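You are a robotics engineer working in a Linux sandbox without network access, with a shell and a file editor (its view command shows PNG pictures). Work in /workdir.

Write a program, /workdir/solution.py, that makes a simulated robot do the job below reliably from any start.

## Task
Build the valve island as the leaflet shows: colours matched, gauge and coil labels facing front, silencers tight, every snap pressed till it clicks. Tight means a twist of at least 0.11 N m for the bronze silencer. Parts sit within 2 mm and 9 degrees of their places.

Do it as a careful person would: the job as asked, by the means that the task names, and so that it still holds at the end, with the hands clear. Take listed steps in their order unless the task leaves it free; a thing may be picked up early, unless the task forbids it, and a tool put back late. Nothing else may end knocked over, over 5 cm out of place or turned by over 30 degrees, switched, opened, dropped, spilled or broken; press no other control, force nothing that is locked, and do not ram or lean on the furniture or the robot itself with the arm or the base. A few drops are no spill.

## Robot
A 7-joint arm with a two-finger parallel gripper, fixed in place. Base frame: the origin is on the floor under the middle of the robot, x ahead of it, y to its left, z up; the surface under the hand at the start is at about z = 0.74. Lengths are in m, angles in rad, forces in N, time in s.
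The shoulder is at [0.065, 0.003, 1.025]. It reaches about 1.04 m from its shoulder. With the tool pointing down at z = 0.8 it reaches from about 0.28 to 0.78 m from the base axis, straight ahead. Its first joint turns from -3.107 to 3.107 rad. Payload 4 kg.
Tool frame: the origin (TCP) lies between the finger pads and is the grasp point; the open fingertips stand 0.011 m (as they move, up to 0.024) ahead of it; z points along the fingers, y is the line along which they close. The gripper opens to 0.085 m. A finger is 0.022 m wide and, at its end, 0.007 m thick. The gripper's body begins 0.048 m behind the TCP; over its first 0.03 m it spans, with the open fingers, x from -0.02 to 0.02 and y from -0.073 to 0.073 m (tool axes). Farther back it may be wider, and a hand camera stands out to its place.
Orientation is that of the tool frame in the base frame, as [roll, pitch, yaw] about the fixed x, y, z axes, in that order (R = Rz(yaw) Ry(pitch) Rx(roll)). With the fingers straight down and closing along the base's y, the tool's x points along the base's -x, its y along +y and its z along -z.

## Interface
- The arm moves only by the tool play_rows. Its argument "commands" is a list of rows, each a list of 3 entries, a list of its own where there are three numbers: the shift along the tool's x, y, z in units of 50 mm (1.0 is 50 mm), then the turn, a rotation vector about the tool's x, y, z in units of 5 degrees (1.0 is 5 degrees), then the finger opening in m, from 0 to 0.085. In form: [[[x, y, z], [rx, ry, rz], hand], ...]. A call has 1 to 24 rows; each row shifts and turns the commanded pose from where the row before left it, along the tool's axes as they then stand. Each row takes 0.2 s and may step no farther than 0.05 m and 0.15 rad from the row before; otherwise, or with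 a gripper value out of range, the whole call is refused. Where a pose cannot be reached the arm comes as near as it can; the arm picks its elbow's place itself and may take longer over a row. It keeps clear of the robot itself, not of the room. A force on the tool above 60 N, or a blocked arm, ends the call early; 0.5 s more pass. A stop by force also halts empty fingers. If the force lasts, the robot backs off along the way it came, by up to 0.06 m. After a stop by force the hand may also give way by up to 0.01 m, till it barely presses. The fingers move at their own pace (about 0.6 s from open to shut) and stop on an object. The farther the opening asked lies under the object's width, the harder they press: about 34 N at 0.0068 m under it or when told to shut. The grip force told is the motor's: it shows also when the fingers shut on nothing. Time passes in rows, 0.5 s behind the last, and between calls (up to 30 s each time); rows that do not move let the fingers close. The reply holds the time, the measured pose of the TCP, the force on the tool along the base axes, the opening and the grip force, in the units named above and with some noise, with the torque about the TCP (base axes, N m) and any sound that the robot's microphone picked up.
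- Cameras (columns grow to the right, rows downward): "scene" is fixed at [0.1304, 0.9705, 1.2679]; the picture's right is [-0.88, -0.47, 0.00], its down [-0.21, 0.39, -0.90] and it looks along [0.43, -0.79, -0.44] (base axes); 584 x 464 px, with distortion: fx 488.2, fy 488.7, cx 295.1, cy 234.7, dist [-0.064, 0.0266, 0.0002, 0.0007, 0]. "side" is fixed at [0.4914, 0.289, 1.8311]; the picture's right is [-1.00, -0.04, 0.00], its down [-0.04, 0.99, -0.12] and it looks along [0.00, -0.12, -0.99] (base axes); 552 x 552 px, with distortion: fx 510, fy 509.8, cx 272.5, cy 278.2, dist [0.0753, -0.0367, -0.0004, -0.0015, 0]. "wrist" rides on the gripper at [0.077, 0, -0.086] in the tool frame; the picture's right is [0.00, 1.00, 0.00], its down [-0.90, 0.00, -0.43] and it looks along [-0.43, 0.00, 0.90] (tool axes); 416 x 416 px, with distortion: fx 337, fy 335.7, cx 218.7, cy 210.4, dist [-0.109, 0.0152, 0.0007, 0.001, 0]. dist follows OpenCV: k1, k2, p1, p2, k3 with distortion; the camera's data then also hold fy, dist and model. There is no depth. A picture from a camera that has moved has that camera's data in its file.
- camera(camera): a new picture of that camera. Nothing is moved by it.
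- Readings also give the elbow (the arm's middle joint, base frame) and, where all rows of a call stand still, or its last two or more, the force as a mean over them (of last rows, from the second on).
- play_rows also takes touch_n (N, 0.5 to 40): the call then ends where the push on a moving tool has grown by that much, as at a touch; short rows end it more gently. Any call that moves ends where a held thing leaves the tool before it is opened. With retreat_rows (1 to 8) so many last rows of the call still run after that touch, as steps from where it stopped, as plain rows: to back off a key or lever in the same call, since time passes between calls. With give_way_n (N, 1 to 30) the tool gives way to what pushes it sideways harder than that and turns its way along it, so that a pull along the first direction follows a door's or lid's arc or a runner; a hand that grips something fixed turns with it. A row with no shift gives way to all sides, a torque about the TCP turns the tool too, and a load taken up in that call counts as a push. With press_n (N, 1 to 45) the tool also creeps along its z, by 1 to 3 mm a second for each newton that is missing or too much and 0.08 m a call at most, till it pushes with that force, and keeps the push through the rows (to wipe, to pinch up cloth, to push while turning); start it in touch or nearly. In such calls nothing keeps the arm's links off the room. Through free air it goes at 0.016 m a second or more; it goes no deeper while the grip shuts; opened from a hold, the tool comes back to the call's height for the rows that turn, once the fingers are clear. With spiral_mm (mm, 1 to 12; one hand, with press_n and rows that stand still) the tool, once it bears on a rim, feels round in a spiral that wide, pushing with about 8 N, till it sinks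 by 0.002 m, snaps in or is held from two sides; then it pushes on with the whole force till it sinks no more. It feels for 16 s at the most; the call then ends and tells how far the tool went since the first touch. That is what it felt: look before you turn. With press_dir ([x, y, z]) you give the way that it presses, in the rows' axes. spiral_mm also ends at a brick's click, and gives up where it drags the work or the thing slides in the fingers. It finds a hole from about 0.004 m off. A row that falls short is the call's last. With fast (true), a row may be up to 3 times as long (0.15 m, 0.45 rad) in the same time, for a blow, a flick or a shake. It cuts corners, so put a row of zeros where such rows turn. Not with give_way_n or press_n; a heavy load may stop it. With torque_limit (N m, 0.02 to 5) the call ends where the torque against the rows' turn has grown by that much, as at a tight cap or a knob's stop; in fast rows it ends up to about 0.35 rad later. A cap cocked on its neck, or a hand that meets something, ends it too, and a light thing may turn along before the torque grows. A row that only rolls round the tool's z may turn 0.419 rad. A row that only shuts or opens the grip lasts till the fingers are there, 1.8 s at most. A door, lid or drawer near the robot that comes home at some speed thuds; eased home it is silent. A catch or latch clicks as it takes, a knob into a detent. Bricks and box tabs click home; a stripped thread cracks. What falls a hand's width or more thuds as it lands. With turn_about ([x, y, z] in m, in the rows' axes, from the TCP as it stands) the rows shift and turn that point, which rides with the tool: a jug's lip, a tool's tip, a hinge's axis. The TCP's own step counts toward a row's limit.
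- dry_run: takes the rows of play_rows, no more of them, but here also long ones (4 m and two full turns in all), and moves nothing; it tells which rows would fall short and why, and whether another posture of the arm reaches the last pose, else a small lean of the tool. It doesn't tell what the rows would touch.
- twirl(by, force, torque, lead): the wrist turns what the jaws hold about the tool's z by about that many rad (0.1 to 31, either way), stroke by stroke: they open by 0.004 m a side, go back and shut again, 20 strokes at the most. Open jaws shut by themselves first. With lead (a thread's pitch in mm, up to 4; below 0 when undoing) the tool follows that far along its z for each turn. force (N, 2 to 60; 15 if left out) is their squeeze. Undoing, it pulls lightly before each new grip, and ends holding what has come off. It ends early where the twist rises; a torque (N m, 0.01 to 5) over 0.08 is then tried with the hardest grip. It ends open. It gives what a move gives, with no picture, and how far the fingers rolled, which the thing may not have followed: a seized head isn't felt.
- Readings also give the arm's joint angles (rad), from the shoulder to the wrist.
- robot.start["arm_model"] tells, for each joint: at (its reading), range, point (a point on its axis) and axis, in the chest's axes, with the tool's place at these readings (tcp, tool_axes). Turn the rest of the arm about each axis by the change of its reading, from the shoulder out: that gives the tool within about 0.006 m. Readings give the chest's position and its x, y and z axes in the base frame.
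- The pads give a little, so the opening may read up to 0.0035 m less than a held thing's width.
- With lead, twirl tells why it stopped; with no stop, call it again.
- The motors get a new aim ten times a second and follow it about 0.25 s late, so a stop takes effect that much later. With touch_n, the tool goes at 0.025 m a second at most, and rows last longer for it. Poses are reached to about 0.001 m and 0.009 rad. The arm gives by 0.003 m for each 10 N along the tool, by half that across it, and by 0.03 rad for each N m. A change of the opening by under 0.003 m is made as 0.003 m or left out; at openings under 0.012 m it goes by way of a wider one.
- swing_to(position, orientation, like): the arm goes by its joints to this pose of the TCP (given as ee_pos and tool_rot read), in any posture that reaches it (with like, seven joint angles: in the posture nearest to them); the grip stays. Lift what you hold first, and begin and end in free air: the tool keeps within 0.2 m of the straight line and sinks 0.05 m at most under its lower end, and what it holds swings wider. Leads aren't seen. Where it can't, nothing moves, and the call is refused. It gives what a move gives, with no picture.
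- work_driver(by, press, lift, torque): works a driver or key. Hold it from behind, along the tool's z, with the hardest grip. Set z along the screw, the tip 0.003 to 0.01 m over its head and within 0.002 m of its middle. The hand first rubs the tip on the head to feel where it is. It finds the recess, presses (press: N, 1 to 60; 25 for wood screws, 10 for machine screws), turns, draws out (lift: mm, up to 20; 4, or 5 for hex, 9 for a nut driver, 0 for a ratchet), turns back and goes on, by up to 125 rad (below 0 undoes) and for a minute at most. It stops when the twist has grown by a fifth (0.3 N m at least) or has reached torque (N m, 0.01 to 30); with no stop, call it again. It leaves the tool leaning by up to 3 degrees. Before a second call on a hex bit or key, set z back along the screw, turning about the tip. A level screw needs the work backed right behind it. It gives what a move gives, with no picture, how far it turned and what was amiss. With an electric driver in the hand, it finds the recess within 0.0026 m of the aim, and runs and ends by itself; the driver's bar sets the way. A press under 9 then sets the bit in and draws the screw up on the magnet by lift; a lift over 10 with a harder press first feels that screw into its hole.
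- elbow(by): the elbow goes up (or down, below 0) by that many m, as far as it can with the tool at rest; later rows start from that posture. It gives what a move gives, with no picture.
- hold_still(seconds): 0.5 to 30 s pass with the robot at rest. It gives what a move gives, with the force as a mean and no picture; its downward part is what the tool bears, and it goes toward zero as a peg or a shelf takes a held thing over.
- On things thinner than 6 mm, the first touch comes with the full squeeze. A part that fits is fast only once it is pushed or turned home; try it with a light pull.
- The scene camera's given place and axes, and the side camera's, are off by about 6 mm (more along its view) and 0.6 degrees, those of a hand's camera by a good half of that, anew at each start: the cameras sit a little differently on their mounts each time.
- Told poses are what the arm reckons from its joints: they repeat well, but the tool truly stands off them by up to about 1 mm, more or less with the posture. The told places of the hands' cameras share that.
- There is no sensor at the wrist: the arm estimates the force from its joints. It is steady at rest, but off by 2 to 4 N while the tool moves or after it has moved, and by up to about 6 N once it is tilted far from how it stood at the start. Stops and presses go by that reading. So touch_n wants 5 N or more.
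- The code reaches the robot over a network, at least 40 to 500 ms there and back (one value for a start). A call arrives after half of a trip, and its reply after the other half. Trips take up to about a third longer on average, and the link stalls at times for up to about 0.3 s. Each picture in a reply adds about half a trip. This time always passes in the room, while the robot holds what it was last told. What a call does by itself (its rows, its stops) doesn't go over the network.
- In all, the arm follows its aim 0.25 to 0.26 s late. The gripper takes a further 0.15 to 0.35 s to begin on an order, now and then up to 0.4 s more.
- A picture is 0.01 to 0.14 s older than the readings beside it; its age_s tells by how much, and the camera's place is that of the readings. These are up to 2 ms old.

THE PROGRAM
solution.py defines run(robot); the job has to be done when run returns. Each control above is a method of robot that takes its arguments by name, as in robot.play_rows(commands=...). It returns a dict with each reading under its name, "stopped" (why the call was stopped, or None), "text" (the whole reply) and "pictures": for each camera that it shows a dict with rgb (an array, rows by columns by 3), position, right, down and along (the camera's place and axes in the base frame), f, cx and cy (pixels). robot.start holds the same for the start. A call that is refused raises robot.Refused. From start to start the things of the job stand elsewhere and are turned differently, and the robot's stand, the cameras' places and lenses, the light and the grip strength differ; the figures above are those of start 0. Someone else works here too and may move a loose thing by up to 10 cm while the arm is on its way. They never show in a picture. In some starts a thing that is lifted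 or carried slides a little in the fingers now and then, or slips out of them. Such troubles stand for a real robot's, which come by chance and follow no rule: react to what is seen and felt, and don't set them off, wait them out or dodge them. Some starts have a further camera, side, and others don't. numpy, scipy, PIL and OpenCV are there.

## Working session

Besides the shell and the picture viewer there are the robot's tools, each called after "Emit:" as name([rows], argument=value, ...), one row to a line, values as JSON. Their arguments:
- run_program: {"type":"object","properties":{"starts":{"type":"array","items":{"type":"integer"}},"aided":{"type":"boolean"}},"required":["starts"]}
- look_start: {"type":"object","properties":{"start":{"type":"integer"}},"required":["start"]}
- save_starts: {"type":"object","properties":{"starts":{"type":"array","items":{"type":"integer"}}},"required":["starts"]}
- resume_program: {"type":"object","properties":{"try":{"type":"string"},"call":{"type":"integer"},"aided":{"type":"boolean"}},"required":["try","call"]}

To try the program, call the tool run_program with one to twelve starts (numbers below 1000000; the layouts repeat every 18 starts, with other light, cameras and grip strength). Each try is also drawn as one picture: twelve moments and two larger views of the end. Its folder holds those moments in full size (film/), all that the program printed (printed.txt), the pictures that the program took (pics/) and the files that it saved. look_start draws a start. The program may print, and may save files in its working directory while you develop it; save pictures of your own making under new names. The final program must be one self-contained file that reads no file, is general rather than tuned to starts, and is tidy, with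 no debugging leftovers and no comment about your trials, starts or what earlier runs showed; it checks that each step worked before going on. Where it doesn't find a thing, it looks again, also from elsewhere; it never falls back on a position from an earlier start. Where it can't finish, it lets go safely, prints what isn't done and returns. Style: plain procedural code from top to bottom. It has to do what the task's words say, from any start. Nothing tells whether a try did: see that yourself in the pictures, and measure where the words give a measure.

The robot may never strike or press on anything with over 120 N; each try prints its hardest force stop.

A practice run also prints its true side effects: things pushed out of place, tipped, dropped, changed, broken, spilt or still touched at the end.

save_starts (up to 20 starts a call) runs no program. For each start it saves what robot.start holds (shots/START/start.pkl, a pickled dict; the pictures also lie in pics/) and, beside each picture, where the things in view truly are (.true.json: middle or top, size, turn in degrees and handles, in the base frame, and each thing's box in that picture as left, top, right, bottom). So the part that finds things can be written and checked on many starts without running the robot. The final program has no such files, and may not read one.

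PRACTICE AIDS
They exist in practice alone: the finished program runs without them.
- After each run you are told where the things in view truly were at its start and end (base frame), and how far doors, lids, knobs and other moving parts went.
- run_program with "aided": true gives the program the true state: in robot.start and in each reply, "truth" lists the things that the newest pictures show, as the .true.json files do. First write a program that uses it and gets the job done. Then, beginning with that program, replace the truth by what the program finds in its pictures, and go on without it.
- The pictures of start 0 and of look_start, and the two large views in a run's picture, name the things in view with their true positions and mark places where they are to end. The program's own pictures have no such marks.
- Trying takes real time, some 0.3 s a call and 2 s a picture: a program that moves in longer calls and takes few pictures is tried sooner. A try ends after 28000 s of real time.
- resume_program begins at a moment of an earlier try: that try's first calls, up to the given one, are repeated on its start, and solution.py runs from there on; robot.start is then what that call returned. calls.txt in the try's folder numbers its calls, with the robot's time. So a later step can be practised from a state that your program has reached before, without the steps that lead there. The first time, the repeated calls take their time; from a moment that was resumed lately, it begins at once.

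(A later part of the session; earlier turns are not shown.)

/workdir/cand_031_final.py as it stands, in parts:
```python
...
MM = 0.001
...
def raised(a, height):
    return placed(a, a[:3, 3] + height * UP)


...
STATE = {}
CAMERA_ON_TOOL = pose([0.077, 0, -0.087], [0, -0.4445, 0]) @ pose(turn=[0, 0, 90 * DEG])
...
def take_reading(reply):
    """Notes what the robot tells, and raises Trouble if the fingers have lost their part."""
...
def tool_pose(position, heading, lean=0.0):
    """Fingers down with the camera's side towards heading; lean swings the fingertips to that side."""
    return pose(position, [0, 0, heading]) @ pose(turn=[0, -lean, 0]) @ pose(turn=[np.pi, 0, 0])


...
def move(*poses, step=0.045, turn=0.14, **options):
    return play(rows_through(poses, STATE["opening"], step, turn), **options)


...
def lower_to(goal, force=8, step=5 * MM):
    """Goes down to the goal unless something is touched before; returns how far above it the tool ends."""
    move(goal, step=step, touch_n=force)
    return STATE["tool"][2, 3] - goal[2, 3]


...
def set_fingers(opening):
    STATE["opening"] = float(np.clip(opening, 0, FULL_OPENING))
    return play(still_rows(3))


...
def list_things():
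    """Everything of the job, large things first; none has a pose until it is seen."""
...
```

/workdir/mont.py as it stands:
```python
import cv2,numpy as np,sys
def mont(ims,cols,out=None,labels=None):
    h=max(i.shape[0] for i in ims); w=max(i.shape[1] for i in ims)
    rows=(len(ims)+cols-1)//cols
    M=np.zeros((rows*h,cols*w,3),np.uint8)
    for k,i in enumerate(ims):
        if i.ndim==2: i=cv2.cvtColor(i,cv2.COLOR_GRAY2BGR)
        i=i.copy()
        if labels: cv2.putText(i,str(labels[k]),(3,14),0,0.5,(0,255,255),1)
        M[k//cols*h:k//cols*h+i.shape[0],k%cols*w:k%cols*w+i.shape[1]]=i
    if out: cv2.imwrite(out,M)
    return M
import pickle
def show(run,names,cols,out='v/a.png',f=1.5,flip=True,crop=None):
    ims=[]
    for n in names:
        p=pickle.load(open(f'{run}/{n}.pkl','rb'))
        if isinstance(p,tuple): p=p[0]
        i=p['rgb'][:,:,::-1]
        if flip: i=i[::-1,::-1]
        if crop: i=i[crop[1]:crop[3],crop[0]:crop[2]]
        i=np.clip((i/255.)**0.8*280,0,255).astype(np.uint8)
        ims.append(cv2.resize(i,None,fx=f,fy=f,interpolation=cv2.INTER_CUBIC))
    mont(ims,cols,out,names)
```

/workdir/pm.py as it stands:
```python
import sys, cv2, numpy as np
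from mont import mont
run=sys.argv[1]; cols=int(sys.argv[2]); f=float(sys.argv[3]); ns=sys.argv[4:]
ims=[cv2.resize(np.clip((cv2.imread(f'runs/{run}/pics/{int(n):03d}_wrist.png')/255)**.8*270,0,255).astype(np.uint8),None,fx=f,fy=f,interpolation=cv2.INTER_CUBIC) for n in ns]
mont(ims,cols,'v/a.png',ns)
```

View /workdir/v/a.png

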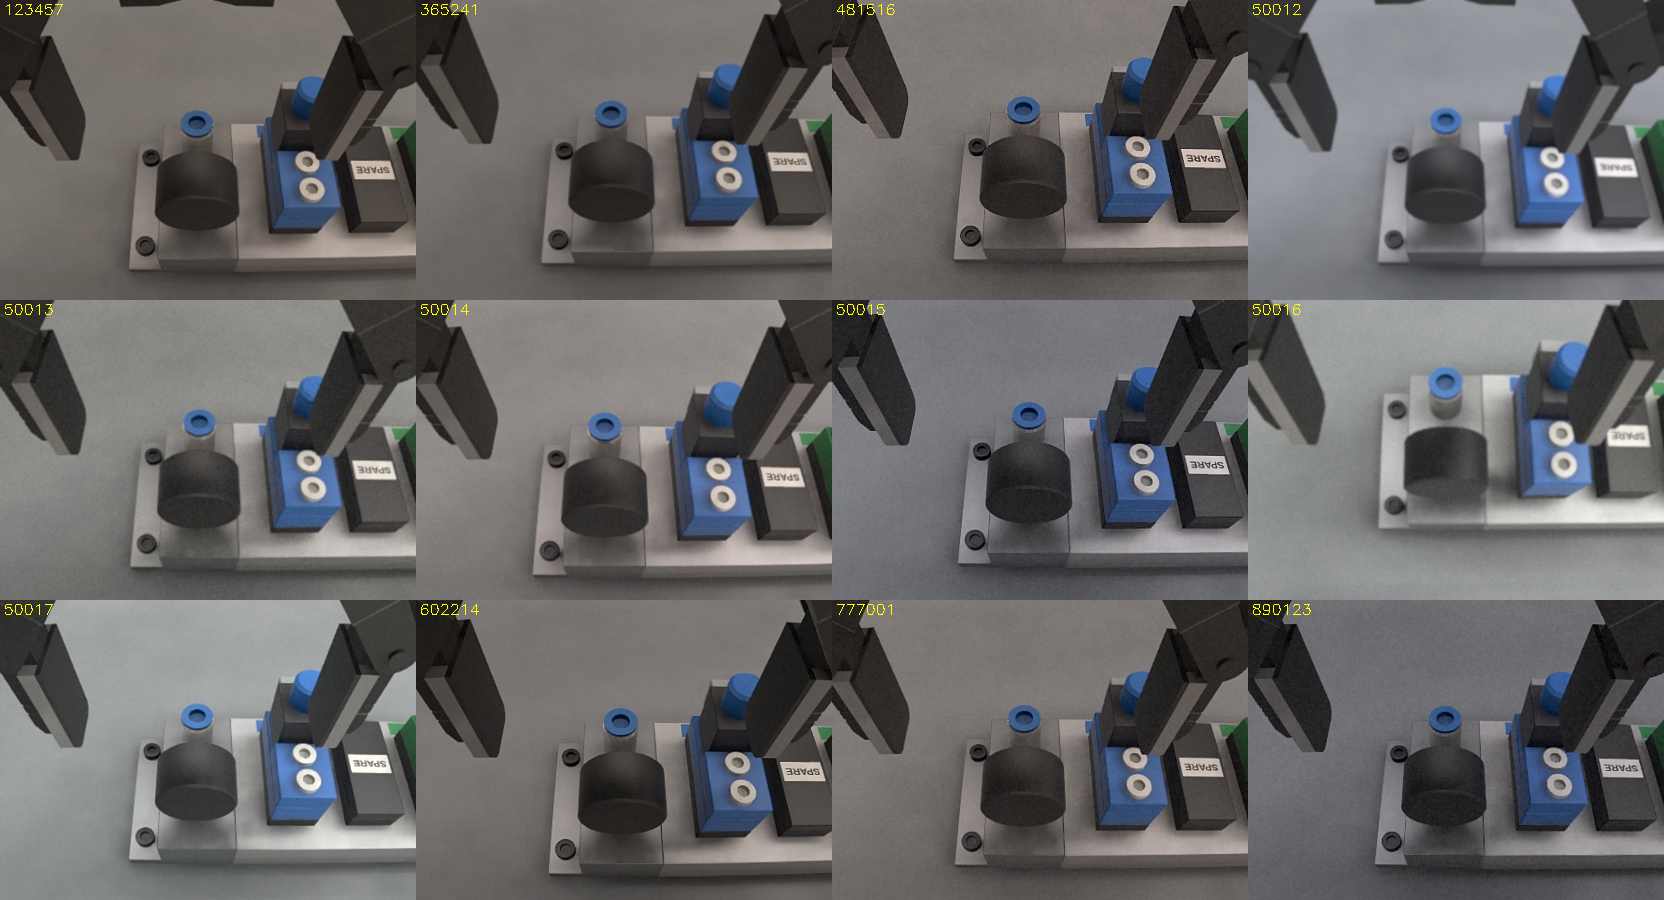

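```bash
cd /workdir && python pm.py 032_start481516 4 1 215 218 229 241 249 257 266 271; sed -n 216,275p runs/032_start481516/calls.txt | tr '\n' ';'; cat src/x_res.py; grep -l "pull" runs/*/log.txt | wc -l; grep -h -A1 "  pull" runs/*/log.txt | cut -c1-170 | tail -70
```

```text
216 405.8 s play_rows;217 407.5 s play_rows;218 424.4 s play_rows;219 425.7 s hold_still;220 425.9 s camera;221 428.4 s play_rows;222 429.7 s play_rows;223 431.9 s play_rows;224 433.4 s play_rows;225 434.3 s play_rows;226 435.9 s play_rows;227 437.2 s hold_still;228 437.4 s camera;229 439.7 s play_rows;230 440.6 s play_rows;231 443.4 s play_rows;232 444.7 s hold_still;233 444.9 s camera;234 447.0 s play_rows;235 450.3 s play_rows;236 452.1 s play_rows;237 453.4 s play_rows;238 454.8 s play_rows;239 458.1 s play_rows;240 459.3 s hold_still;241 459.6 s camera;242 461.0 s play_rows;243 462.1 s play_rows;244 465.9 s play_rows;245 467.6 s play_rows;246 468.9 s play_rows;247 470.6 s play_rows;248 472.0 s play_rows;249 472.9 s play_rows;250 474.6 s play_rows;251 475.9 s hold_still;252 476.1 s camera;253 479.4 s play_rows;254 480.7 s hold_still;255 480.9 s camera;256 483.3 s play_rows;257 486.5 s play_rows;258 488.2 s play_rows;259 489.6 s play_rows;260 491.0 s play_rows;261 495.3 s play_rows;262 496.5 s hold_still;263 496.8 s camera;264 498.2 s play_rows;265 499.3 s play_rows;266 500.5 s play_rows;267 501.6 s play_rows;268 505.8 s play_rows;269 507.6 s play_rows;270 508.9 s play_rows;271 511.1 s play_rows;272 512.4 s play_rows;273 513.4 s play_rows;274 515.0 s play_rows;275 516.3 s hold_still;def resume(robot, run, n):
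    d = pickle.load(open(f"/workdir/runs/{run}/v{n:03d}.pkl", "rb"))
    STATE.update(robot=robot, opening=FULL_OPENING, camera=d["camera"], things=list_things(), held=None, clicks=0,pops=0,pictures=n, bench=d["bench"])
    take_reading(robot.start)
    measure_arm(pickle.load(open("/workdir/shots/0/start.pkl", "rb")))
    for k, (p, s, f, fa) in d["world"].items(): STATE["things"][k].update(pose=p, sure=s, fixed=f, fallen=fa)
    if d["held"]:
        t = STATE["held"] = STATE["things"][d["held"][0]]; t["in_hand"] = d["held"][1]
        t["width"] = min((g[1] * MM for g in KINDS[t["kind"]]["grips"]), key=lambda w: abs(w - d["width"])); STATE["opening"] = t["width"] - 10 * MM
    DEV["n"] = n
    steps = leaflet_steps()
    for s in sum(steps, []):
        for t in known():
            if t["fixed"] and t["kind"] == s["kind"] and np.linalg.norm((t["pose"] - on_rail(*s["place"]))[:3, 3]) < 0.01: s["part"] = t
    return steps


8
[378s v30]     pull [-0.2  0.  10.5] F [ 1.  0. -2.] w 28.0 28.8  
[383s v31]   grip 0.92 [-0.   0.3  0.2] [ 0.1  0.9 -0.1] w 0.028 [0.92 0.81 0.78 0.29 0.79 0.38]
--
[1482s v91]     pull [ 0.   0.1 10.3] F [ 1.  2. -2.] w 39.6 29.1  
[1488s v92]   grip 1.36 [-0.2 -0.1 -0.4] [-0.1  0.1  0. ] w 0.0396 [ 1.36  1.31  1.29  0.23 -0.08  1.25  1.22  0.54  1.14]
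--
[779s v59]     pull [-1.1 -0.4  8.2] F [-1. -0. -1.] w 16.8 25.9  
[783s v60]   grip 1.33 [-0.1  0.1 -0.1] [ 0. -0.  0.] w 0.0168 [1.33 1.32 1.3  1.18 0.39 1.09 1.15 0.81 0.9 ]
--
[808s v60]     pull [-0.2  0.4  8.9] F [-1. -0. -2.] w 16.8 26.0  
[811s v61]   grip 1.33 [-0.  0. -0.] [ 0. -0.  0.] w 0.0168 [1.33 1.25 1.23 1.18 0.31 1.15 1.14 0.89 0.83]
--
[840s v61]     pull [-0.8  0.3  8.2] F [-1.  0. -1.] w 16.8 26.0  
[840s v61] TROUBLE red cap it did not go into its seat
--
[1050s v75]     pull [-0.5  0.1  8.3] F [-0. -0.  0.] w 16.8 25.0  
[1052s v76]   grip 1.37 [-0.  0. -0.] [ 0. -0.  0.] w 0.0168 [1.37 1.25 1.23 1.18 0.19 1.16 1.19 0.97 0.74]
--
[1080s v76]     pull [-1.4  0.3  8.4] F [-1.  0. -1.] w 16.8 24.8  
[1083s v77]   grip 1.38 [0. 0. 0.] [0. 0. 0.] w 0.0168 [1.38 1.25 1.28 1.23 0.2  1.11 1.19 0.74 0.77]
--
[1112s v77]     pull [-0.8  0.5  7.5] F [-1. -1. -1.] w 16.8 25.4  
[1112s v77] TROUBLE red cap it did not go into its seat
--
[1178s v80]     pull [-0.9 -1.   7.7] F [-0.  0. -0.] w 16.8 24.6  
[1182s v81]   grip 1.35 [-0.1  0.  -0.1] [0. 0. 0.] w 0.0168 [1.35 1.27 1.25 1.2  0.36 1.1  1.18 0.98 0.89]
--
[1210s v81]     pull [-0.5 -0.2  9.1] F [-2. -0.  0.] w 16.8 24.8  
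[1212s v82]   grip 1.42 [ 0.  0. -0.] [0. 0. 0.] w 0.0168 [1.42 1.31 1.29 1.24 0.34 1.17 1.18 1.04 0.77]
--
[1241s v82]     pull [-1.1  0.2  8.6] F [-1. -0. -1.] w 16.8 24.8  
[1241s v82] TROUBLE red cap it did not go into its seat
--
[1305s v85]     pull [-0.6  0.2  8.1] F [ 0.  0. -1.] w 16.5 24.6  
[1309s v86]   grip 1.42 [-0.   0.1 -0. ] [0. 0. 0.] w 0.0165 [1.42 1.34 1.29 1.24 0.34 1.21 1.14 0.96 0.83]
--
[1339s v86]     pull [-0.9  0.7  8.3] F [-2.  1. -0.] w 16.5 24.8  
[1341s v87]   grip 1.5 [-0.  0. -0.] [-0. -0. -0.] w 0.016 [1.5  1.42 1.41 1.26 0.25 1.28 1.21 1.05 0.8 ]
--
[1366s v87]     pull [-0.5 -0.6  9.3] F [-0. -0. -0.] w 16.0 24.2  
[1366s v87] TROUBLE red cap it did not go into its seat
--
[1596s v101]     pull [-0.7  0.   9.6] F [ 2. -1. -1.] w 39.6 26.1  
[1603s v102]   grip 1.33 [-0.3  0.1 -0.4] [-0.   0.2 -0. ] w 0.0396 [1.33 1.32 1.3  0.26 0.02 1.31 1.28 0.46 1.18]
--
[1278s v79]     pull [0.1 0.4 9.7] F [ 0. -4. -1.] w 18.9 30.3  
[1283s v80]   grip 1.17 [ 0.  0. -0.] [ 0.   0.  -0.1] w 0.0189 [ 1.17  1.1   0.08 -0.32 -0.36  1.02 -0.12  0.16  0.9 ]
--
[1319s v81]     pull [0.  0.7 9.7] F [-0. -3.  0.] w 18.9 30.8  
[1324s v82]   grip 0.51 [-1.1 -0.  -2. ] [ 0.   8.6 -0.1] w 0.0189 [ 0.34  0.41 -0.06 -0.32 -0.43  0.39 -0.22 -0.17  0.51]
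--
[535s v48]     pull [ 0.1  0.2 10. ] F [ 0.  1. -2.] w 28.0 34.1  
[539s v49]   grip 0.99 [-0.7 -0.1 -0.4] [-0.4  0.2 -0.1] w 0.028 [0.99 0.98 0.97 0.19 0.06 0.83 0.12 0.13 0.68]
--
[1186s v82]     pull [ 0.  -0.3  9.7] F [1. 3. 0.] w 18.8 33.8  
[1190s v83]   grip 1.07 [ 0. -0.  0.] [-0.  0.  0.] w 0.0188 [ 1.07  0.99 -0.02 -0.31 -0.65  0.89 -0.05 -0.17  0.74]
--
[1246s v93]     pull [ 0.3  0.1 10.2] F [-1. -2. -4.] w 18.8 24.9  
[1252s v94]   grip 0.09 [-0.1  0.  -0.1] [-0.  0.  0.] w 0.0188 [ 0.09 -0.01 -0.03 -0.08 -0.13  0.06 -0.05 -0.25 -0.23]
--
[832s v60]     pull [0.8 0.4 8.9] F [ 2.  1. -2.] w 19.9 24.3  
[832s v60]   detour
```

View /workdir/v/a.png

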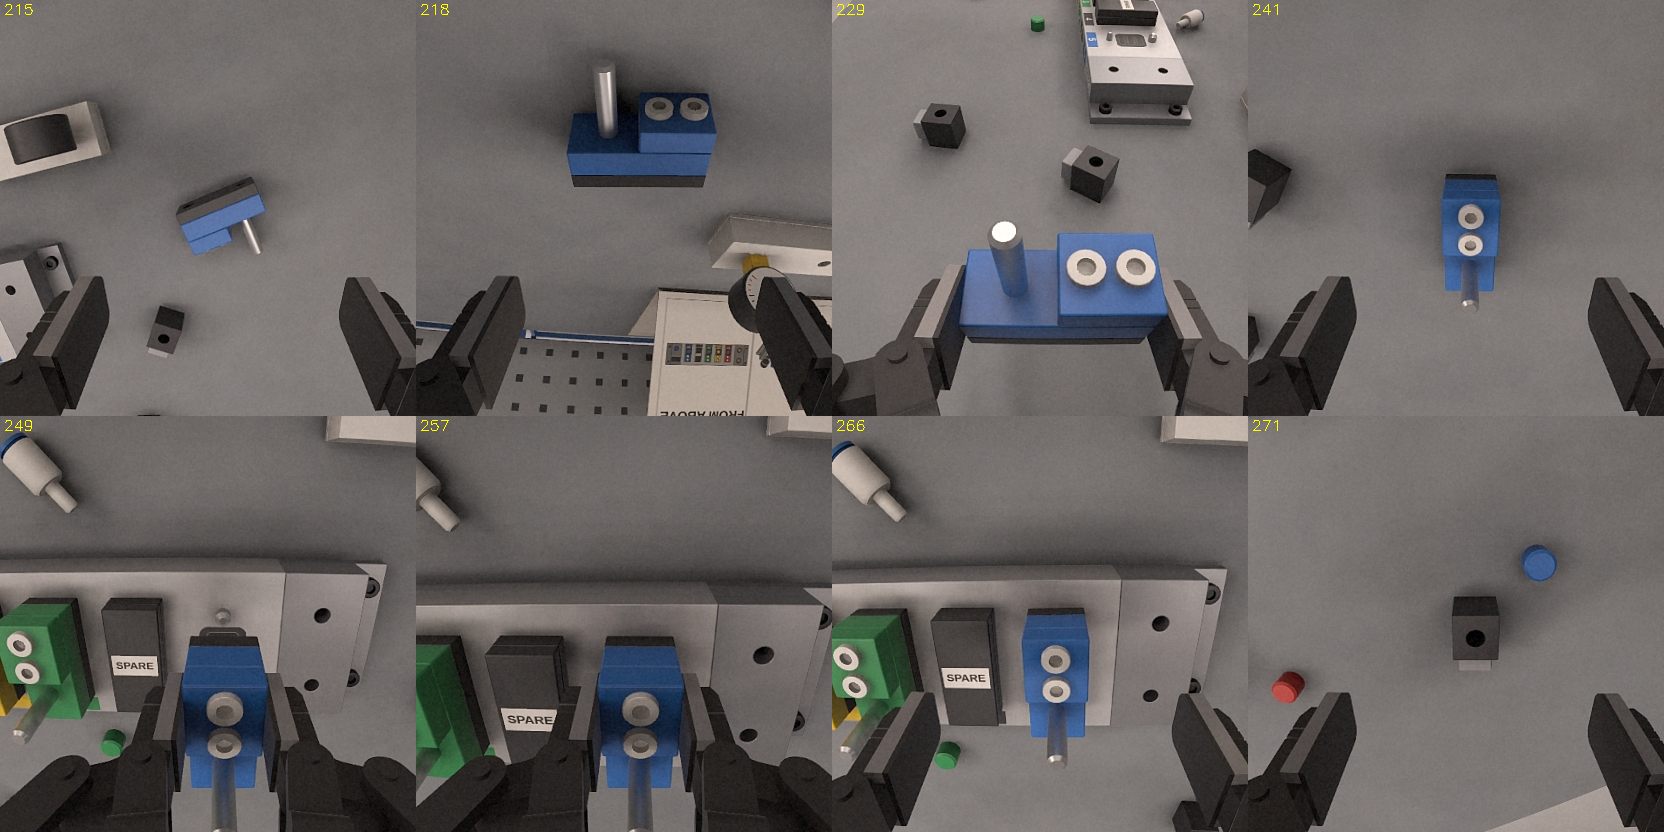

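```bash
cd /workdir && cat > solution.py <<'E'
def show(tag, r):
    print(tag, {k: r.get(k) for k in ("t", "ee_pos", "tool_rot", "ft_force", "width", "heard", "stopped")})
def run(robot):
    show("start", robot.start)
    r = robot.camera(camera="wrist")
    for t in r.get("truth", []):
        if "valve" in str(t) or "plate" in str(t): print({k: v for k, v in t.items() if k in ("name", "middle", "turn", "turned")} or t)
E
```

```text
(no output)
```

Emit:
resume_program(try="032_start481516", call=218, aided=true)

```text
start 481516: the program ran to its end; ended at 425 s after 1 calls; force stops 0; side effects: island valve blue is still touched; picture: runs/033_start481516/film.png
truly, at the start (base frame, m): black solenoid coil middle [0.451, 0.523, 0.754], turned 2.0 degrees; black solenoid coil middle [0.382, 0.35, 0.754], turned -121.0 degrees; black solenoid coil middle [0.409, -0.005, 0.754], turned -99.0 degrees; black solenoid coil middle [0.531, -0.057, 0.754], turned -122.0 degrees; red clamp valve middle [0.72, 0.527, 0.769], turned -85.0 degrees; red coil cap middle [0.409, 0.476, 0.747], turned 143.0 degrees; yellow clamp valve middle [0.6, 0.439, 0.769], turned -96.0 degrees; yellow coil cap middle [0.642, 0.578, 0.747], turned 101.0 degrees; green clamp valve middle [0.612, -0.027, 0.754], turned 101.0 degrees; green coil cap middle [0.488, 0.191, 0.747], turned -129.0 degrees; blue clamp valve middle [0.613, -0.129, 0.754], turned 7.0 degrees; blue coil cap middle [0.398, 0.301, 0.747], turned -119.0 degrees; black blanking plate middle [0.3, -0.053, 0.748], turned -131.0 degrees; bronze silencer middle [0.715, 0.43, 0.78], turned -90.0 degrees; bronze silencer middle [0.715, 0.37, 0.78], turned -90.0 degrees; pressure gauge middle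 [0.715, -0.03, 0.781], turned -90.0 degrees
truly, at the end (base frame, m): black solenoid coil middle [0.451, 0.523, 0.754], turned 2.0 degrees; black solenoid coil middle [0.382, 0.35, 0.754], turned -121.0 degrees; black solenoid coil middle [0.409, -0.005, 0.754], turned -99.0 degrees; black solenoid coil middle [0.531, -0.057, 0.754], turned -122.0 degrees; red clamp valve middle [0.585, 0.292, 0.8], turned -90.0 degrees; red coil cap middle [0.409, 0.476, 0.747], turned 143.0 degrees; yellow clamp valve middle [0.585, 0.246, 0.8], turned -90.0 degrees; yellow coil cap middle [0.642, 0.578, 0.747], turned 101.0 degrees; green clamp valve middle [0.585, 0.2, 0.8], turned -90.0 degrees; green coil cap middle [0.488, 0.191, 0.747], turned -129.0 degrees; blue clamp valve middle [0.586, 0.107, 0.801], turned -91.0 degrees; blue coil cap middle [0.398, 0.301, 0.747], turned -119.0 degrees; black blanking plate middle [0.585, 0.154, 0.779], turned -90.0 degrees; bronze silencer middle [0.715, 0.43, 0.78], turned -90.0 degrees; bronze silencer middle [0.715, 0.37, 0.78], turned -90.0 degrees; pressure gauge middle [0.715, -0.03, 0.781], turned -90.0 degrees
start {'t': 424.4, 'ee_pos': [0.6016, 0.1068, 0.8127], 'tool_rot': [-3.117, 0.0, -0.016], 'ft_force': [0.0, 8.4, 5.9], 'width': 0.028, 'heard': None, 'stopped': None}
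{'name': 'red clamp valve'}
{'name': 'yellow clamp valve'}
{'name': 'green clamp valve'}
{'name': 'blue clamp valve'}
{'name': 'black blanking plate'}
```

Emit:
resume_program(try="032_start481516", call=221, aided=true)

```text
start 481516: the program ran to its end; ended at 429 s after 1 calls; force stops 0; side effects: island valve blue is still touched; picture: runs/034_start481516/film.png
truly, at the start (base frame, m): black solenoid coil middle [0.451, 0.523, 0.754], turned 2.0 degrees; black solenoid coil middle [0.382, 0.35, 0.754], turned -121.0 degrees; black solenoid coil middle [0.409, -0.005, 0.754], turned -99.0 degrees; black solenoid coil middle [0.531, -0.057, 0.754], turned -122.0 degrees; red clamp valve middle [0.72, 0.527, 0.769], turned -85.0 degrees; red coil cap middle [0.409, 0.476, 0.747], turned 143.0 degrees; yellow clamp valve middle [0.6, 0.439, 0.769], turned -96.0 degrees; yellow coil cap middle [0.642, 0.578, 0.747], turned 101.0 degrees; green clamp valve middle [0.612, -0.027, 0.754], turned 101.0 degrees; green coil cap middle [0.488, 0.191, 0.747], turned -129.0 degrees; blue clamp valve middle [0.613, -0.129, 0.754], turned 7.0 degrees; blue coil cap middle [0.398, 0.301, 0.747], turned -119.0 degrees; black blanking plate middle [0.3, -0.053, 0.748], turned -131.0 degrees; bronze silencer middle [0.715, 0.43, 0.78], turned -90.0 degrees; bronze silencer middle [0.715, 0.37, 0.78], turned -90.0 degrees; pressure gauge middle [0.715, -0.03, 0.781], turned -90.0 degrees
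truly, at the end (base frame, m): black solenoid coil middle [0.451, 0.523, 0.754], turned 2.0 degrees; black solenoid coil middle [0.382, 0.35, 0.754], turned -121.0 degrees; black solenoid coil middle [0.409, -0.005, 0.754], turned -99.0 degrees; black solenoid coil middle [0.531, -0.057, 0.754], turned -122.0 degrees; red clamp valve middle [0.585, 0.292, 0.8], turned -90.0 degrees; red coil cap middle [0.409, 0.476, 0.747], turned 143.0 degrees; yellow clamp valve middle [0.585, 0.246, 0.8], turned -90.0 degrees; yellow coil cap middle [0.642, 0.578, 0.747], turned 101.0 degrees; green clamp valve middle [0.585, 0.2, 0.8], turned -90.0 degrees; green coil cap middle [0.488, 0.191, 0.747], turned -129.0 degrees; blue clamp valve middle [0.585, 0.108, 0.8], turned -91.0 degrees; blue coil cap middle [0.398, 0.301, 0.747], turned -119.0 degrees; black blanking plate middle [0.585, 0.154, 0.779], turned -90.0 degrees; bronze silencer middle [0.715, 0.43, 0.78], turned -90.0 degrees; bronze silencer middle [0.715, 0.37, 0.78], turned -90.0 degrees; pressure gauge middle [0.715, -0.03, 0.781], turned -90.0 degrees
start {'t': 428.4, 'ee_pos': [0.6008, 0.1073, 0.8113], 'tool_rot': [-3.124, -0.019, -0.021], 'ft_force': [-1.9, 7.8, 23.6], 'width': 0.028, 'heard': 'snap', 'stopped': None}
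{'name': 'red clamp valve'}
{'name': 'yellow clamp valve'}
{'name': 'green clamp valve'}
{'name': 'blue clamp valve'}
{'name': 'black blanking plate'}
```

```bash
cd /workdir && python - <<'E'
s=open('cand_031_final.py').read()
s+='''

def run(robot):
    STATE.update(robot=robot, opening=0.04, camera=CAMERA_ON_TOOL, bench=0.74, edge=0, things=list_things(), held=None, clicks=0, pops=0, pictures=0)
    take_reading(robot.start)
    tool = tool_pose([0.6008, 0.108, 0.812], 0)
    move(raised(tool, 0.12))
    def truth(tag):
        r = robot.camera(camera="wrist")
        print(tag, [t for t in r.get("truth", []) if t["name"] in ("blue clamp valve", "green clamp valve")])
    truth("before")
    print("down", lower_to(tool))
    set_fingers(0.018)
    before = STATE["tool"]
    r = move(raised(before, 10 * MM), step=2 * MM, touch_n=8)
    print("pull: rose mm", (STATE["tool"] - before)[2, 3] / MM, r["ft_force"], r["width"], r["stopped"], r.get("heard"))
    move(before, step=2 * MM)
    set_fingers(0.04)
    move(raised(tool, 0.12))
    truth("after")
'''
open('solution.py','w').write(s)
E
```

```text
(no output)
```

Emit:
resume_program(try="032_start481516", call=646, aided=true)

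```text
start 481516: the program ran to its end; ended at 1256 s after 9 calls; force stops 0; side effects: none; picture: runs/035_start481516/film.png
truly, at the start (base frame, m): black solenoid coil middle [0.451, 0.523, 0.754], turned 2.0 degrees; black solenoid coil middle [0.382, 0.35, 0.754], turned -121.0 degrees; black solenoid coil middle [0.409, -0.005, 0.754], turned -99.0 degrees; black solenoid coil middle [0.531, -0.057, 0.754], turned -122.0 degrees; red clamp valve middle [0.72, 0.527, 0.769], turned -85.0 degrees; red coil cap middle [0.409, 0.476, 0.747], turned 143.0 degrees; yellow clamp valve middle [0.6, 0.439, 0.769], turned -96.0 degrees; yellow coil cap middle [0.642, 0.578, 0.747], turned 101.0 degrees; green clamp valve middle [0.612, -0.027, 0.754], turned 101.0 degrees; green coil cap middle [0.488, 0.191, 0.747], turned -129.0 degrees; blue clamp valve middle [0.613, -0.129, 0.754], turned 7.0 degrees; blue coil cap middle [0.398, 0.301, 0.747], turned -119.0 degrees; black blanking plate middle [0.3, -0.053, 0.748], turned -131.0 degrees; bronze silencer middle [0.715, 0.43, 0.78], turned -90.0 degrees; bronze silencer middle [0.715, 0.37, 0.78], turned -90.0 degrees; pressure gauge middle [0.715, -0.03, 0.781], turned -90.0 degrees
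truly, at the end (base frame, m): black solenoid coil middle [0.567, 0.108, 0.809], turned -88.0 degrees; black solenoid coil middle [0.566, 0.291, 0.808], turned -86.0 degrees; black solenoid coil middle [0.566, 0.245, 0.808], turned -84.0 degrees; black solenoid coil middle [0.562, 0.171, 0.805], turned -86.0 degrees; red clamp valve middle [0.585, 0.292, 0.8], turned -90.0 degrees; red coil cap middle [0.571, 0.292, 0.829], turned 126.0 degrees; yellow clamp valve middle [0.585, 0.246, 0.8], turned -90.0 degrees; yellow coil cap middle [0.674, 0.273, 0.748], turned -75.0 degrees; green clamp valve middle [0.581, 0.178, 0.8], turned -90.0 degrees; green coil cap middle [0.567, 0.155, 0.819], turned -154.0 degrees; blue clamp valve middle [0.585, 0.108, 0.801], turned -90.0 degrees; blue coil cap middle [0.571, 0.108, 0.83], turned -151.0 degrees; black blanking plate middle [0.588, 0.16, 0.785], turned -90.0 degrees; bronze silencer middle [0.715, 0.43, 0.78], turned -90.0 degrees; bronze silencer middle [0.609, 0.346, 0.787], turned -86.0 degrees; pressure gauge middle [0.715, -0.03, 0.781], turned -90.0 degrees
before [{'name': 'green clamp valve', 'centre': [0.581, 0.178, 0.8], 'size': [0.028, 0.064, 0.059], 'yaw': -90.0, 'tilt': 50, 'foot_top_z': [0.77, 0.829]}, {'name': 'blue clamp valve', 'centre': [0.585, 0.108, 0.801], 'size': [0.028, 0.064, 0.059], 'yaw': -90.0, 'tilt': 0, 'foot_top_z': [0.771, 0.83]}]
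down -0.0007000000000000339
pull: rose mm 10.800000000000031 [1.8, -0.8, -3.4] 0.028 None None
after [{'name': 'green clamp valve', 'centre': [0.581, 0.178, 0.8], 'size': [0.028, 0.064, 0.059], 'yaw': -90.0, 'tilt': 50, 'foot_top_z': [0.77, 0.829]}, {'name': 'blue clamp valve', 'centre': [0.585, 0.108, 0.801], 'size': [0.028, 0.064, 0.059], 'yaw': -90.0, 'tilt': 0, 'foot_top_z': [0.771, 0.83]}]
```

```bash
cd /workdir && cp cand_031_final.py solution.py && md5sum solution.py runs/032_start890123/solution.py runs/031_start50000/solution.py; cat runs/03[12]_*/printed.txt | sed 's/.*: //' | sort | uniq -c; grep -l slipped runs/03[12]_*/printed.txt | wc -l
```

```text
0a7c3803516515e49d76fdf85a4b81f1  solution.py
0a7c3803516515e49d76fdf85a4b81f1  runs/032_start890123/solution.py
0a7c3803516515e49d76fdf85a4b81f1  runs/031_start50000/solution.py
     24 The valve island is built.
      2 it had shifted in the fingers.
     14 it slipped out of the fingers.
      4 the fingers did not shut on it.
8
```

```bash
cd /workdir && python - <<'E'
s=open('cand_031_final.py').read()
s+='''

def run(robot):
    print("start", {k: robot.start.get(k) for k in ("t", "ee_pos", "tool_rot", "ft_force", "ft_torque", "width", "heard", "stopped")})
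    print(robot.start["text"][:900])
    r = robot.camera(camera="wrist")
    print([t for t in r.get("truth", []) if t["name"] in ("blue clamp valve",)], r.get("heard"))
'''
open('solution.py','w').write(s)
E
grep -h "pop" runs/*/log.txt | cut -c1-200 | head -20; grep -l "came loose" runs/*/printed.txt
```

```text
[280s v8]     left [ 1.3 -0.3 52.7] [ 1.7  1.2 -0.6] 0.0361  {'heard': 'pop'}
[556s v41]    . pop  w 0.0361 [0.6144, 0.0463, 0.8373]
[510s v45]    . pop, snap stopped in row 6: it sank and bears again, or is held from two sides; the commanded pose is now the measured one w 0.0168 [0.5699, 0.2942, 0.8516]
runs/026_start20002/printed.txt
```

Emit:
resume_program(try="032_start481516", call=222, aided=true)

```text
start 481516: the program ran to its end; ended at 430 s after 1 calls; force stops 0; side effects: island valve blue is still touched; picture: runs/036_start481516/film.png
truly, at the start (base frame, m): black solenoid coil middle [0.451, 0.523, 0.754], turned 2.0 degrees; black solenoid coil middle [0.382, 0.35, 0.754], turned -121.0 degrees; black solenoid coil middle [0.409, -0.005, 0.754], turned -99.0 degrees; black solenoid coil middle [0.531, -0.057, 0.754], turned -122.0 degrees; red clamp valve middle [0.72, 0.527, 0.769], turned -85.0 degrees; red coil cap middle [0.409, 0.476, 0.747], turned 143.0 degrees; yellow clamp valve middle [0.6, 0.439, 0.769], turned -96.0 degrees; yellow coil cap middle [0.642, 0.578, 0.747], turned 101.0 degrees; green clamp valve middle [0.612, -0.027, 0.754], turned 101.0 degrees; green coil cap middle [0.488, 0.191, 0.747], turned -129.0 degrees; blue clamp valve middle [0.613, -0.129, 0.754], turned 7.0 degrees; blue coil cap middle [0.398, 0.301, 0.747], turned -119.0 degrees; black blanking plate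 middle [0.3, -0.053, 0.748], turned -131.0 degrees; bronze silencer middle [0.715, 0.43, 0.78], turned -90.0 degrees; bronze silencer middle [0.715, 0.37, 0.78], turned -90.0 degrees; pressure gauge middle [0.715, -0.03, 0.781], turned -90.0 degrees
truly, at the end (base frame, m): black solenoid coil middle [0.451, 0.523, 0.754], turned 2.0 degrees; black solenoid coil middle [0.382, 0.35, 0.754], turned -121.0 degrees; black solenoid coil middle [0.409, -0.005, 0.754], turned -99.0 degrees; black solenoid coil middle [0.531, -0.057, 0.754], turned -122.0 degrees; red clamp valve middle [0.585, 0.292, 0.8], turned -90.0 degrees; red coil cap middle [0.409, 0.476, 0.747], turned 143.0 degrees; yellow clamp valve middle [0.585, 0.246, 0.8], turned -90.0 degrees; yellow coil cap middle [0.642, 0.578, 0.747], turned 101.0 degrees; green clamp valve middle [0.585, 0.2, 0.8], turned -90.0 degrees; green coil cap middle [0.488, 0.191, 0.747], turned -129.0 degrees; blue clamp valve middle [0.585, 0.108, 0.8], turned -91.0 degrees; blue coil cap middle [0.398, 0.301, 0.747], turned -119.0 degrees; black blanking plate middle [0.585, 0.154, 0.779], turned -90.0 degrees; bronze silencer middle [0.715, 0.43, 0.78], turned -90.0 degrees; bronze silencer middle [0.715, 0.37, 0.78], turned -90.0 degrees; pressure gauge middle [0.715, -0.03, 0.781], turned -90.0 degrees
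start {'t': 429.7, 'ee_pos': [0.601, 0.1073, 0.8113], 'tool_rot': [-3.122, -0.009, -0.021], 'ft_force': [-1.5, 8.9, 2.9], 'ft_torque': [0.29, -0.26, 0.36], 'width': 0.028, 'heard': None, 'stopped': None}
t: 429.7
ee_pos: [0.601, 0.1073, 0.8113]
tool_rot: [-3.122, -0.009, -0.021]
ft_force: [-1.5, 8.9, 2.9]
mean force: [-1.21, 8.83, 8.23]
ft_torque: [0.29, -0.26, 0.36]
width: 0.028
finger_force: 34.1
joint angles: [-0.063, 0.857, -0.447, 1.433, 0.4, 0.93, -0.504]
elbow: [0.3751, -0.0261, 1.3021]
joints allow a turn about the tool's z of: [3.491, -4.014]
chest position: [-0.0002, 0.0002, 1.0248]
chest axes: [[1.0, 0.0, 0.0001], [0.0, 1.0, -0.0002], [-0.0001, 0.0002, 1.0]]
[{'name': 'blue clamp valve', 'centre': [0.585, 0.108, 0.8], 'size': [0.028, 0.064, 0.059], 'yaw': -91.0, 'tilt': 0, 'foot_top_z': [0.77, 0.829]}] None
```

Emit:
resume_program(try="032_start481516", call=223, aided=true)

```text
start 481516: the program ran to its end; ended at 432 s after 1 calls; force stops 0; side effects: none; picture: runs/037_start481516/film.png
truly, at the start (base frame, m): black solenoid coil middle [0.451, 0.523, 0.754], turned 2.0 degrees; black solenoid coil middle [0.382, 0.35, 0.754], turned -121.0 degrees; black solenoid coil middle [0.409, -0.005, 0.754], turned -99.0 degrees; black solenoid coil middle [0.531, -0.057, 0.754], turned -122.0 degrees; red clamp valve middle [0.72, 0.527, 0.769], turned -85.0 degrees; red coil cap middle [0.409, 0.476, 0.747], turned 143.0 degrees; yellow clamp valve middle [0.6, 0.439, 0.769], turned -96.0 degrees; yellow coil cap middle [0.642, 0.578, 0.747], turned 101.0 degrees; green clamp valve middle [0.612, -0.027, 0.754], turned 101.0 degrees; green coil cap middle [0.488, 0.191, 0.747], turned -129.0 degrees; blue clamp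 valve middle [0.613, -0.129, 0.754], turned 7.0 degrees; blue coil cap middle [0.398, 0.301, 0.747], turned -119.0 degrees; black blanking plate middle [0.3, -0.053, 0.748], turned -131.0 degrees; bronze silencer middle [0.715, 0.43, 0.78], turned -90.0 degrees; bronze silencer middle [0.715, 0.37, 0.78], turned -90.0 degrees; pressure gauge middle [0.715, -0.03, 0.781], turned -90.0 degrees
truly, at the end (base frame, m): black solenoid coil middle [0.451, 0.523, 0.754], turned 2.0 degrees; black solenoid coil middle [0.382, 0.35, 0.754], turned -121.0 degrees; black solenoid coil middle [0.409, -0.005, 0.754], turned -99.0 degrees; black solenoid coil middle [0.531, -0.057, 0.754], turned -122.0 degrees; red clamp valve middle [0.585, 0.292, 0.8], turned -90.0 degrees; red coil cap middle [0.409, 0.476, 0.747], turned 143.0 degrees; yellow clamp valve middle [0.585, 0.246, 0.8], turned -90.0 degrees; yellow coil cap middle [0.642, 0.578, 0.747], turned 101.0 degrees; green clamp valve middle [0.585, 0.2, 0.8], turned -90.0 degrees; green coil cap middle [0.488, 0.191, 0.747], turned -129.0 degrees; blue clamp valve middle [0.585, 0.108, 0.8], turned -91.0 degrees; blue coil cap middle [0.398, 0.301, 0.747], turned -119.0 degrees; black blanking plate middle [0.585, 0.154, 0.779], turned -90.0 degrees; bronze silencer middle [0.715, 0.43, 0.78], turned -90.0 degrees; bronze silencer middle [0.715, 0.37, 0.78], turned -90.0 degrees; pressure gauge middle [0.715, -0.03, 0.781], turned -90.0 degrees
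start {'t': 431.9, 'ee_pos': [0.6008, 0.1076, 0.8112], 'tool_rot': [-3.124, -0.01, -0.021], 'ft_force': [0.2, 0.5, -0.3], 'ft_torque': [0.11, 0.1, 0.01], 'width': 0.0405, 'heard': None, 'stopped': None}
t: 431.9
ee_pos: [0.6008, 0.1076, 0.8112]
tool_rot: [-3.124, -0.01, -0.021]
ft_force: [0.2, 0.5, -0.3]
mean force: [0.38, 0.63, -0.12]
ft_torque: [0.11, 0.1, 0.01]
width: 0.0405
finger_force: 0.0
joint angles: [-0.059, 0.855, -0.445, 1.433, 0.4, 0.929, -0.508]
elbow: [0.3751, -0.0251, 1.3031]
joints allow a turn about the tool's z of: [3.491, -4.014]
chest position: [-0.0001, 0.0, 1.0248]
chest axes: [[1.0, 0.0, 0.0], [0.0, 1.0, 0.0], [0.0, 0.0, 1.0]]
[{'name': 'blue clamp valve', 'centre': [0.585, 0.108, 0.8], 'size': [0.028, 0.064, 0.059], 'yaw': -91.0, 'tilt': 0, 'foot_top_z': [0.77, 0.829]}] None
```

```bash
cd /workdir && cp cand_031_final.py solution.py && python - <<'E'
import glob,cv2,numpy as np
from mont import mont
d='runs/032_start481516'
calls=[l.split() for l in open(d+'/calls.txt')]
cams=[(int(c[0]),c[1]) for c in calls if c[3]=='camera']
fs=sorted(glob.glob(d+'/pics/*wrist.png'),key=lambda s:int(s.split('/')[-1].split('_')[0]))[1:]
print(len(cams),len(fs))
sel=[(c,f) for c,f in zip(cams,fs) if c[0]>=228]
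ims=[cv2.resize(np.clip((cv2.imread(f)/255)**.8*270,0,255).astype(np.uint8),None,fx=.45,fy=.45,interpolation=cv2.INTER_AREA) for c,f in sel]
mont(ims,10,'v/a.png',[f"{c[0]} p{f.split('/')[-1][:3]}" for c,f in sel])
E
```

```text
82 82
```

View /workdir/v/a.png

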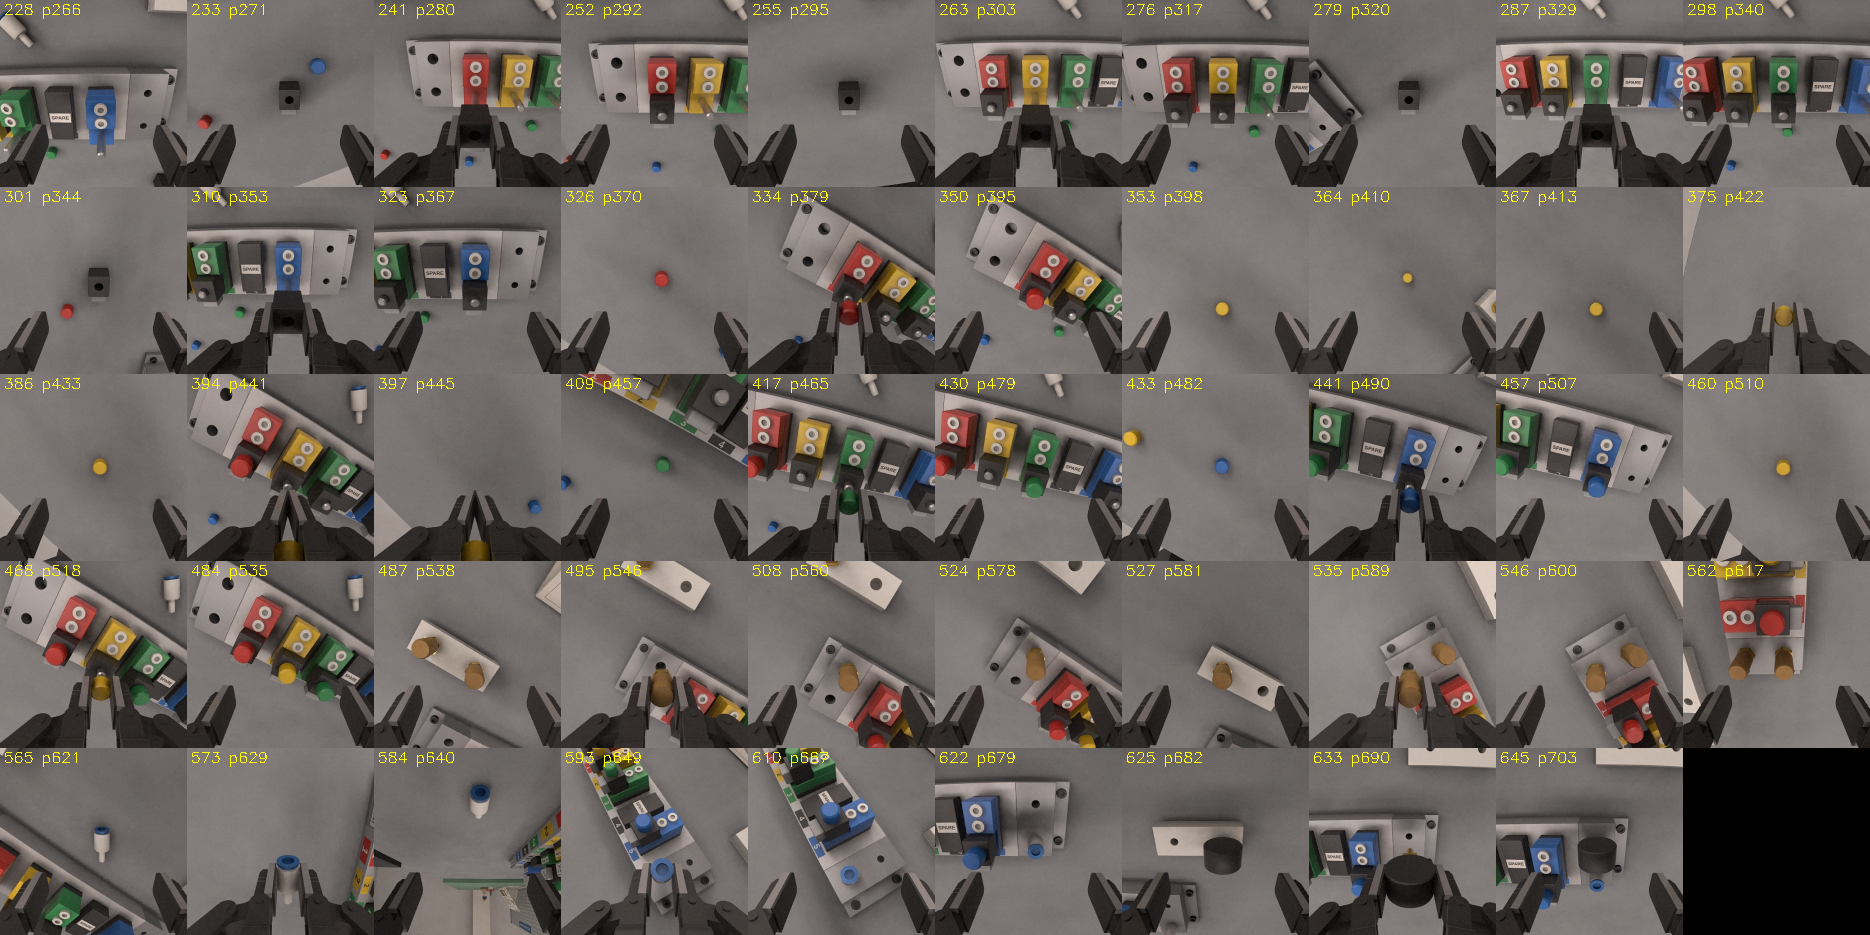

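```bash
cd /workdir && python - <<'E'
s=open('cand_031_final.py').read()
s+='''

def run(robot):
    STATE.update(robot=robot, opening=0.04, camera=CAMERA_ON_TOOL, bench=0.74, edge=0, things=list_things(), held=None, clicks=0, pops=0, pictures=0)
    take_reading(robot.start)
    tool = tool_pose([0.6008, 0.108, 0.812], 0)
    move(raised(tool, 0.10))
    def truth(tag):
        r = robot.camera(camera="wrist")
        print(tag, [t for t in r.get("truth", []) if t["name"] in ("blue clamp valve",)])
    truth("before")
    print("down", lower_to(tool))
    print(set_fingers(0.018).get("heard"))
    before = STATE["tool"]
    r = move(raised(before, 10 * MM), step=2 * MM, touch_n=8)
    print("pull: rose mm", (STATE["tool"] - before)[2, 3] / MM, r["ft_force"], r["width"], r["stopped"], r.get("heard"))
    truth("pulled")
'''
open('solution.py','w').write(s); open('pulltest.py','w').write(s)
E
```

```text
(no output)
```

Emit:
resume_program(try="032_start481516", call=228, aided=true)

```text
start 481516: the program ran to its end; ended at 449 s after 6 calls; force stops 0; side effects: island valve blue is still touched; picture: runs/038_start481516/film.png
truly, at the start (base frame, m): black solenoid coil middle [0.451, 0.523, 0.754], turned 2.0 degrees; black solenoid coil middle [0.382, 0.35, 0.754], turned -121.0 degrees; black solenoid coil middle [0.409, -0.005, 0.754], turned -99.0 degrees; black solenoid coil middle [0.531, -0.057, 0.754], turned -122.0 degrees; red clamp valve middle [0.72, 0.527, 0.769], turned -85.0 degrees; red coil cap middle [0.409, 0.476, 0.747], turned 143.0 degrees; yellow clamp valve middle [0.6, 0.439, 0.769], turned -96.0 degrees; yellow coil cap middle [0.642, 0.578, 0.747], turned 101.0 degrees; green clamp valve middle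 [0.612, -0.027, 0.754], turned 101.0 degrees; green coil cap middle [0.488, 0.191, 0.747], turned -129.0 degrees; blue clamp valve middle [0.613, -0.129, 0.754], turned 7.0 degrees; blue coil cap middle [0.398, 0.301, 0.747], turned -119.0 degrees; black blanking plate middle [0.3, -0.053, 0.748], turned -131.0 degrees; bronze silencer middle [0.715, 0.43, 0.78], turned -90.0 degrees; bronze silencer middle [0.715, 0.37, 0.78], turned -90.0 degrees; pressure gauge middle [0.715, -0.03, 0.781], turned -90.0 degrees
truly, at the end (base frame, m): black solenoid coil middle [0.451, 0.523, 0.754], turned 2.0 degrees; black solenoid coil middle [0.382, 0.35, 0.754], turned -121.0 degrees; black solenoid coil middle [0.409, -0.005, 0.754], turned -99.0 degrees; black solenoid coil middle [0.531, -0.057, 0.754], turned -122.0 degrees; red clamp valve middle [0.585, 0.292, 0.8], turned -90.0 degrees; red coil cap middle [0.409, 0.476, 0.747], turned 143.0 degrees; yellow clamp valve middle [0.585, 0.246, 0.8], turned -90.0 degrees; yellow coil cap middle [0.642, 0.578, 0.747], turned 101.0 degrees; green clamp valve middle [0.585, 0.2, 0.8], turned -90.0 degrees; green coil cap middle [0.488, 0.191, 0.747], turned -129.0 degrees; blue clamp valve middle [0.585, 0.108, 0.811], turned -90.0 degrees; blue coil cap middle [0.398, 0.301, 0.747], turned -119.0 degrees; black blanking plate middle [0.585, 0.154, 0.779], turned -90.0 degrees; bronze silencer middle [0.715, 0.43, 0.78], turned -90.0 degrees; bronze silencer middle [0.715, 0.37, 0.78], turned -90.0 degrees; pressure gauge middle [0.715, -0.03, 0.781], turned -90.0 degrees
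before [{'name': 'blue clamp valve', 'centre': [0.585, 0.108, 0.801], 'size': [0.028, 0.064, 0.059], 'yaw': -89.0, 'tilt': 0, 'foot_top_z': [0.771, 0.83]}]
down -0.000200000000000089
None
pull: rose mm 9.499999999999952 [0.2, 0.5, -2.9] 0.028 None None
pulled [{'name': 'blue clamp valve', 'centre': [0.585, 0.108, 0.811], 'size': [0.028, 0.064, 0.059], 'yaw': -90.0, 'tilt': 0, 'foot_top_z': [0.781, 0.84]}]
```

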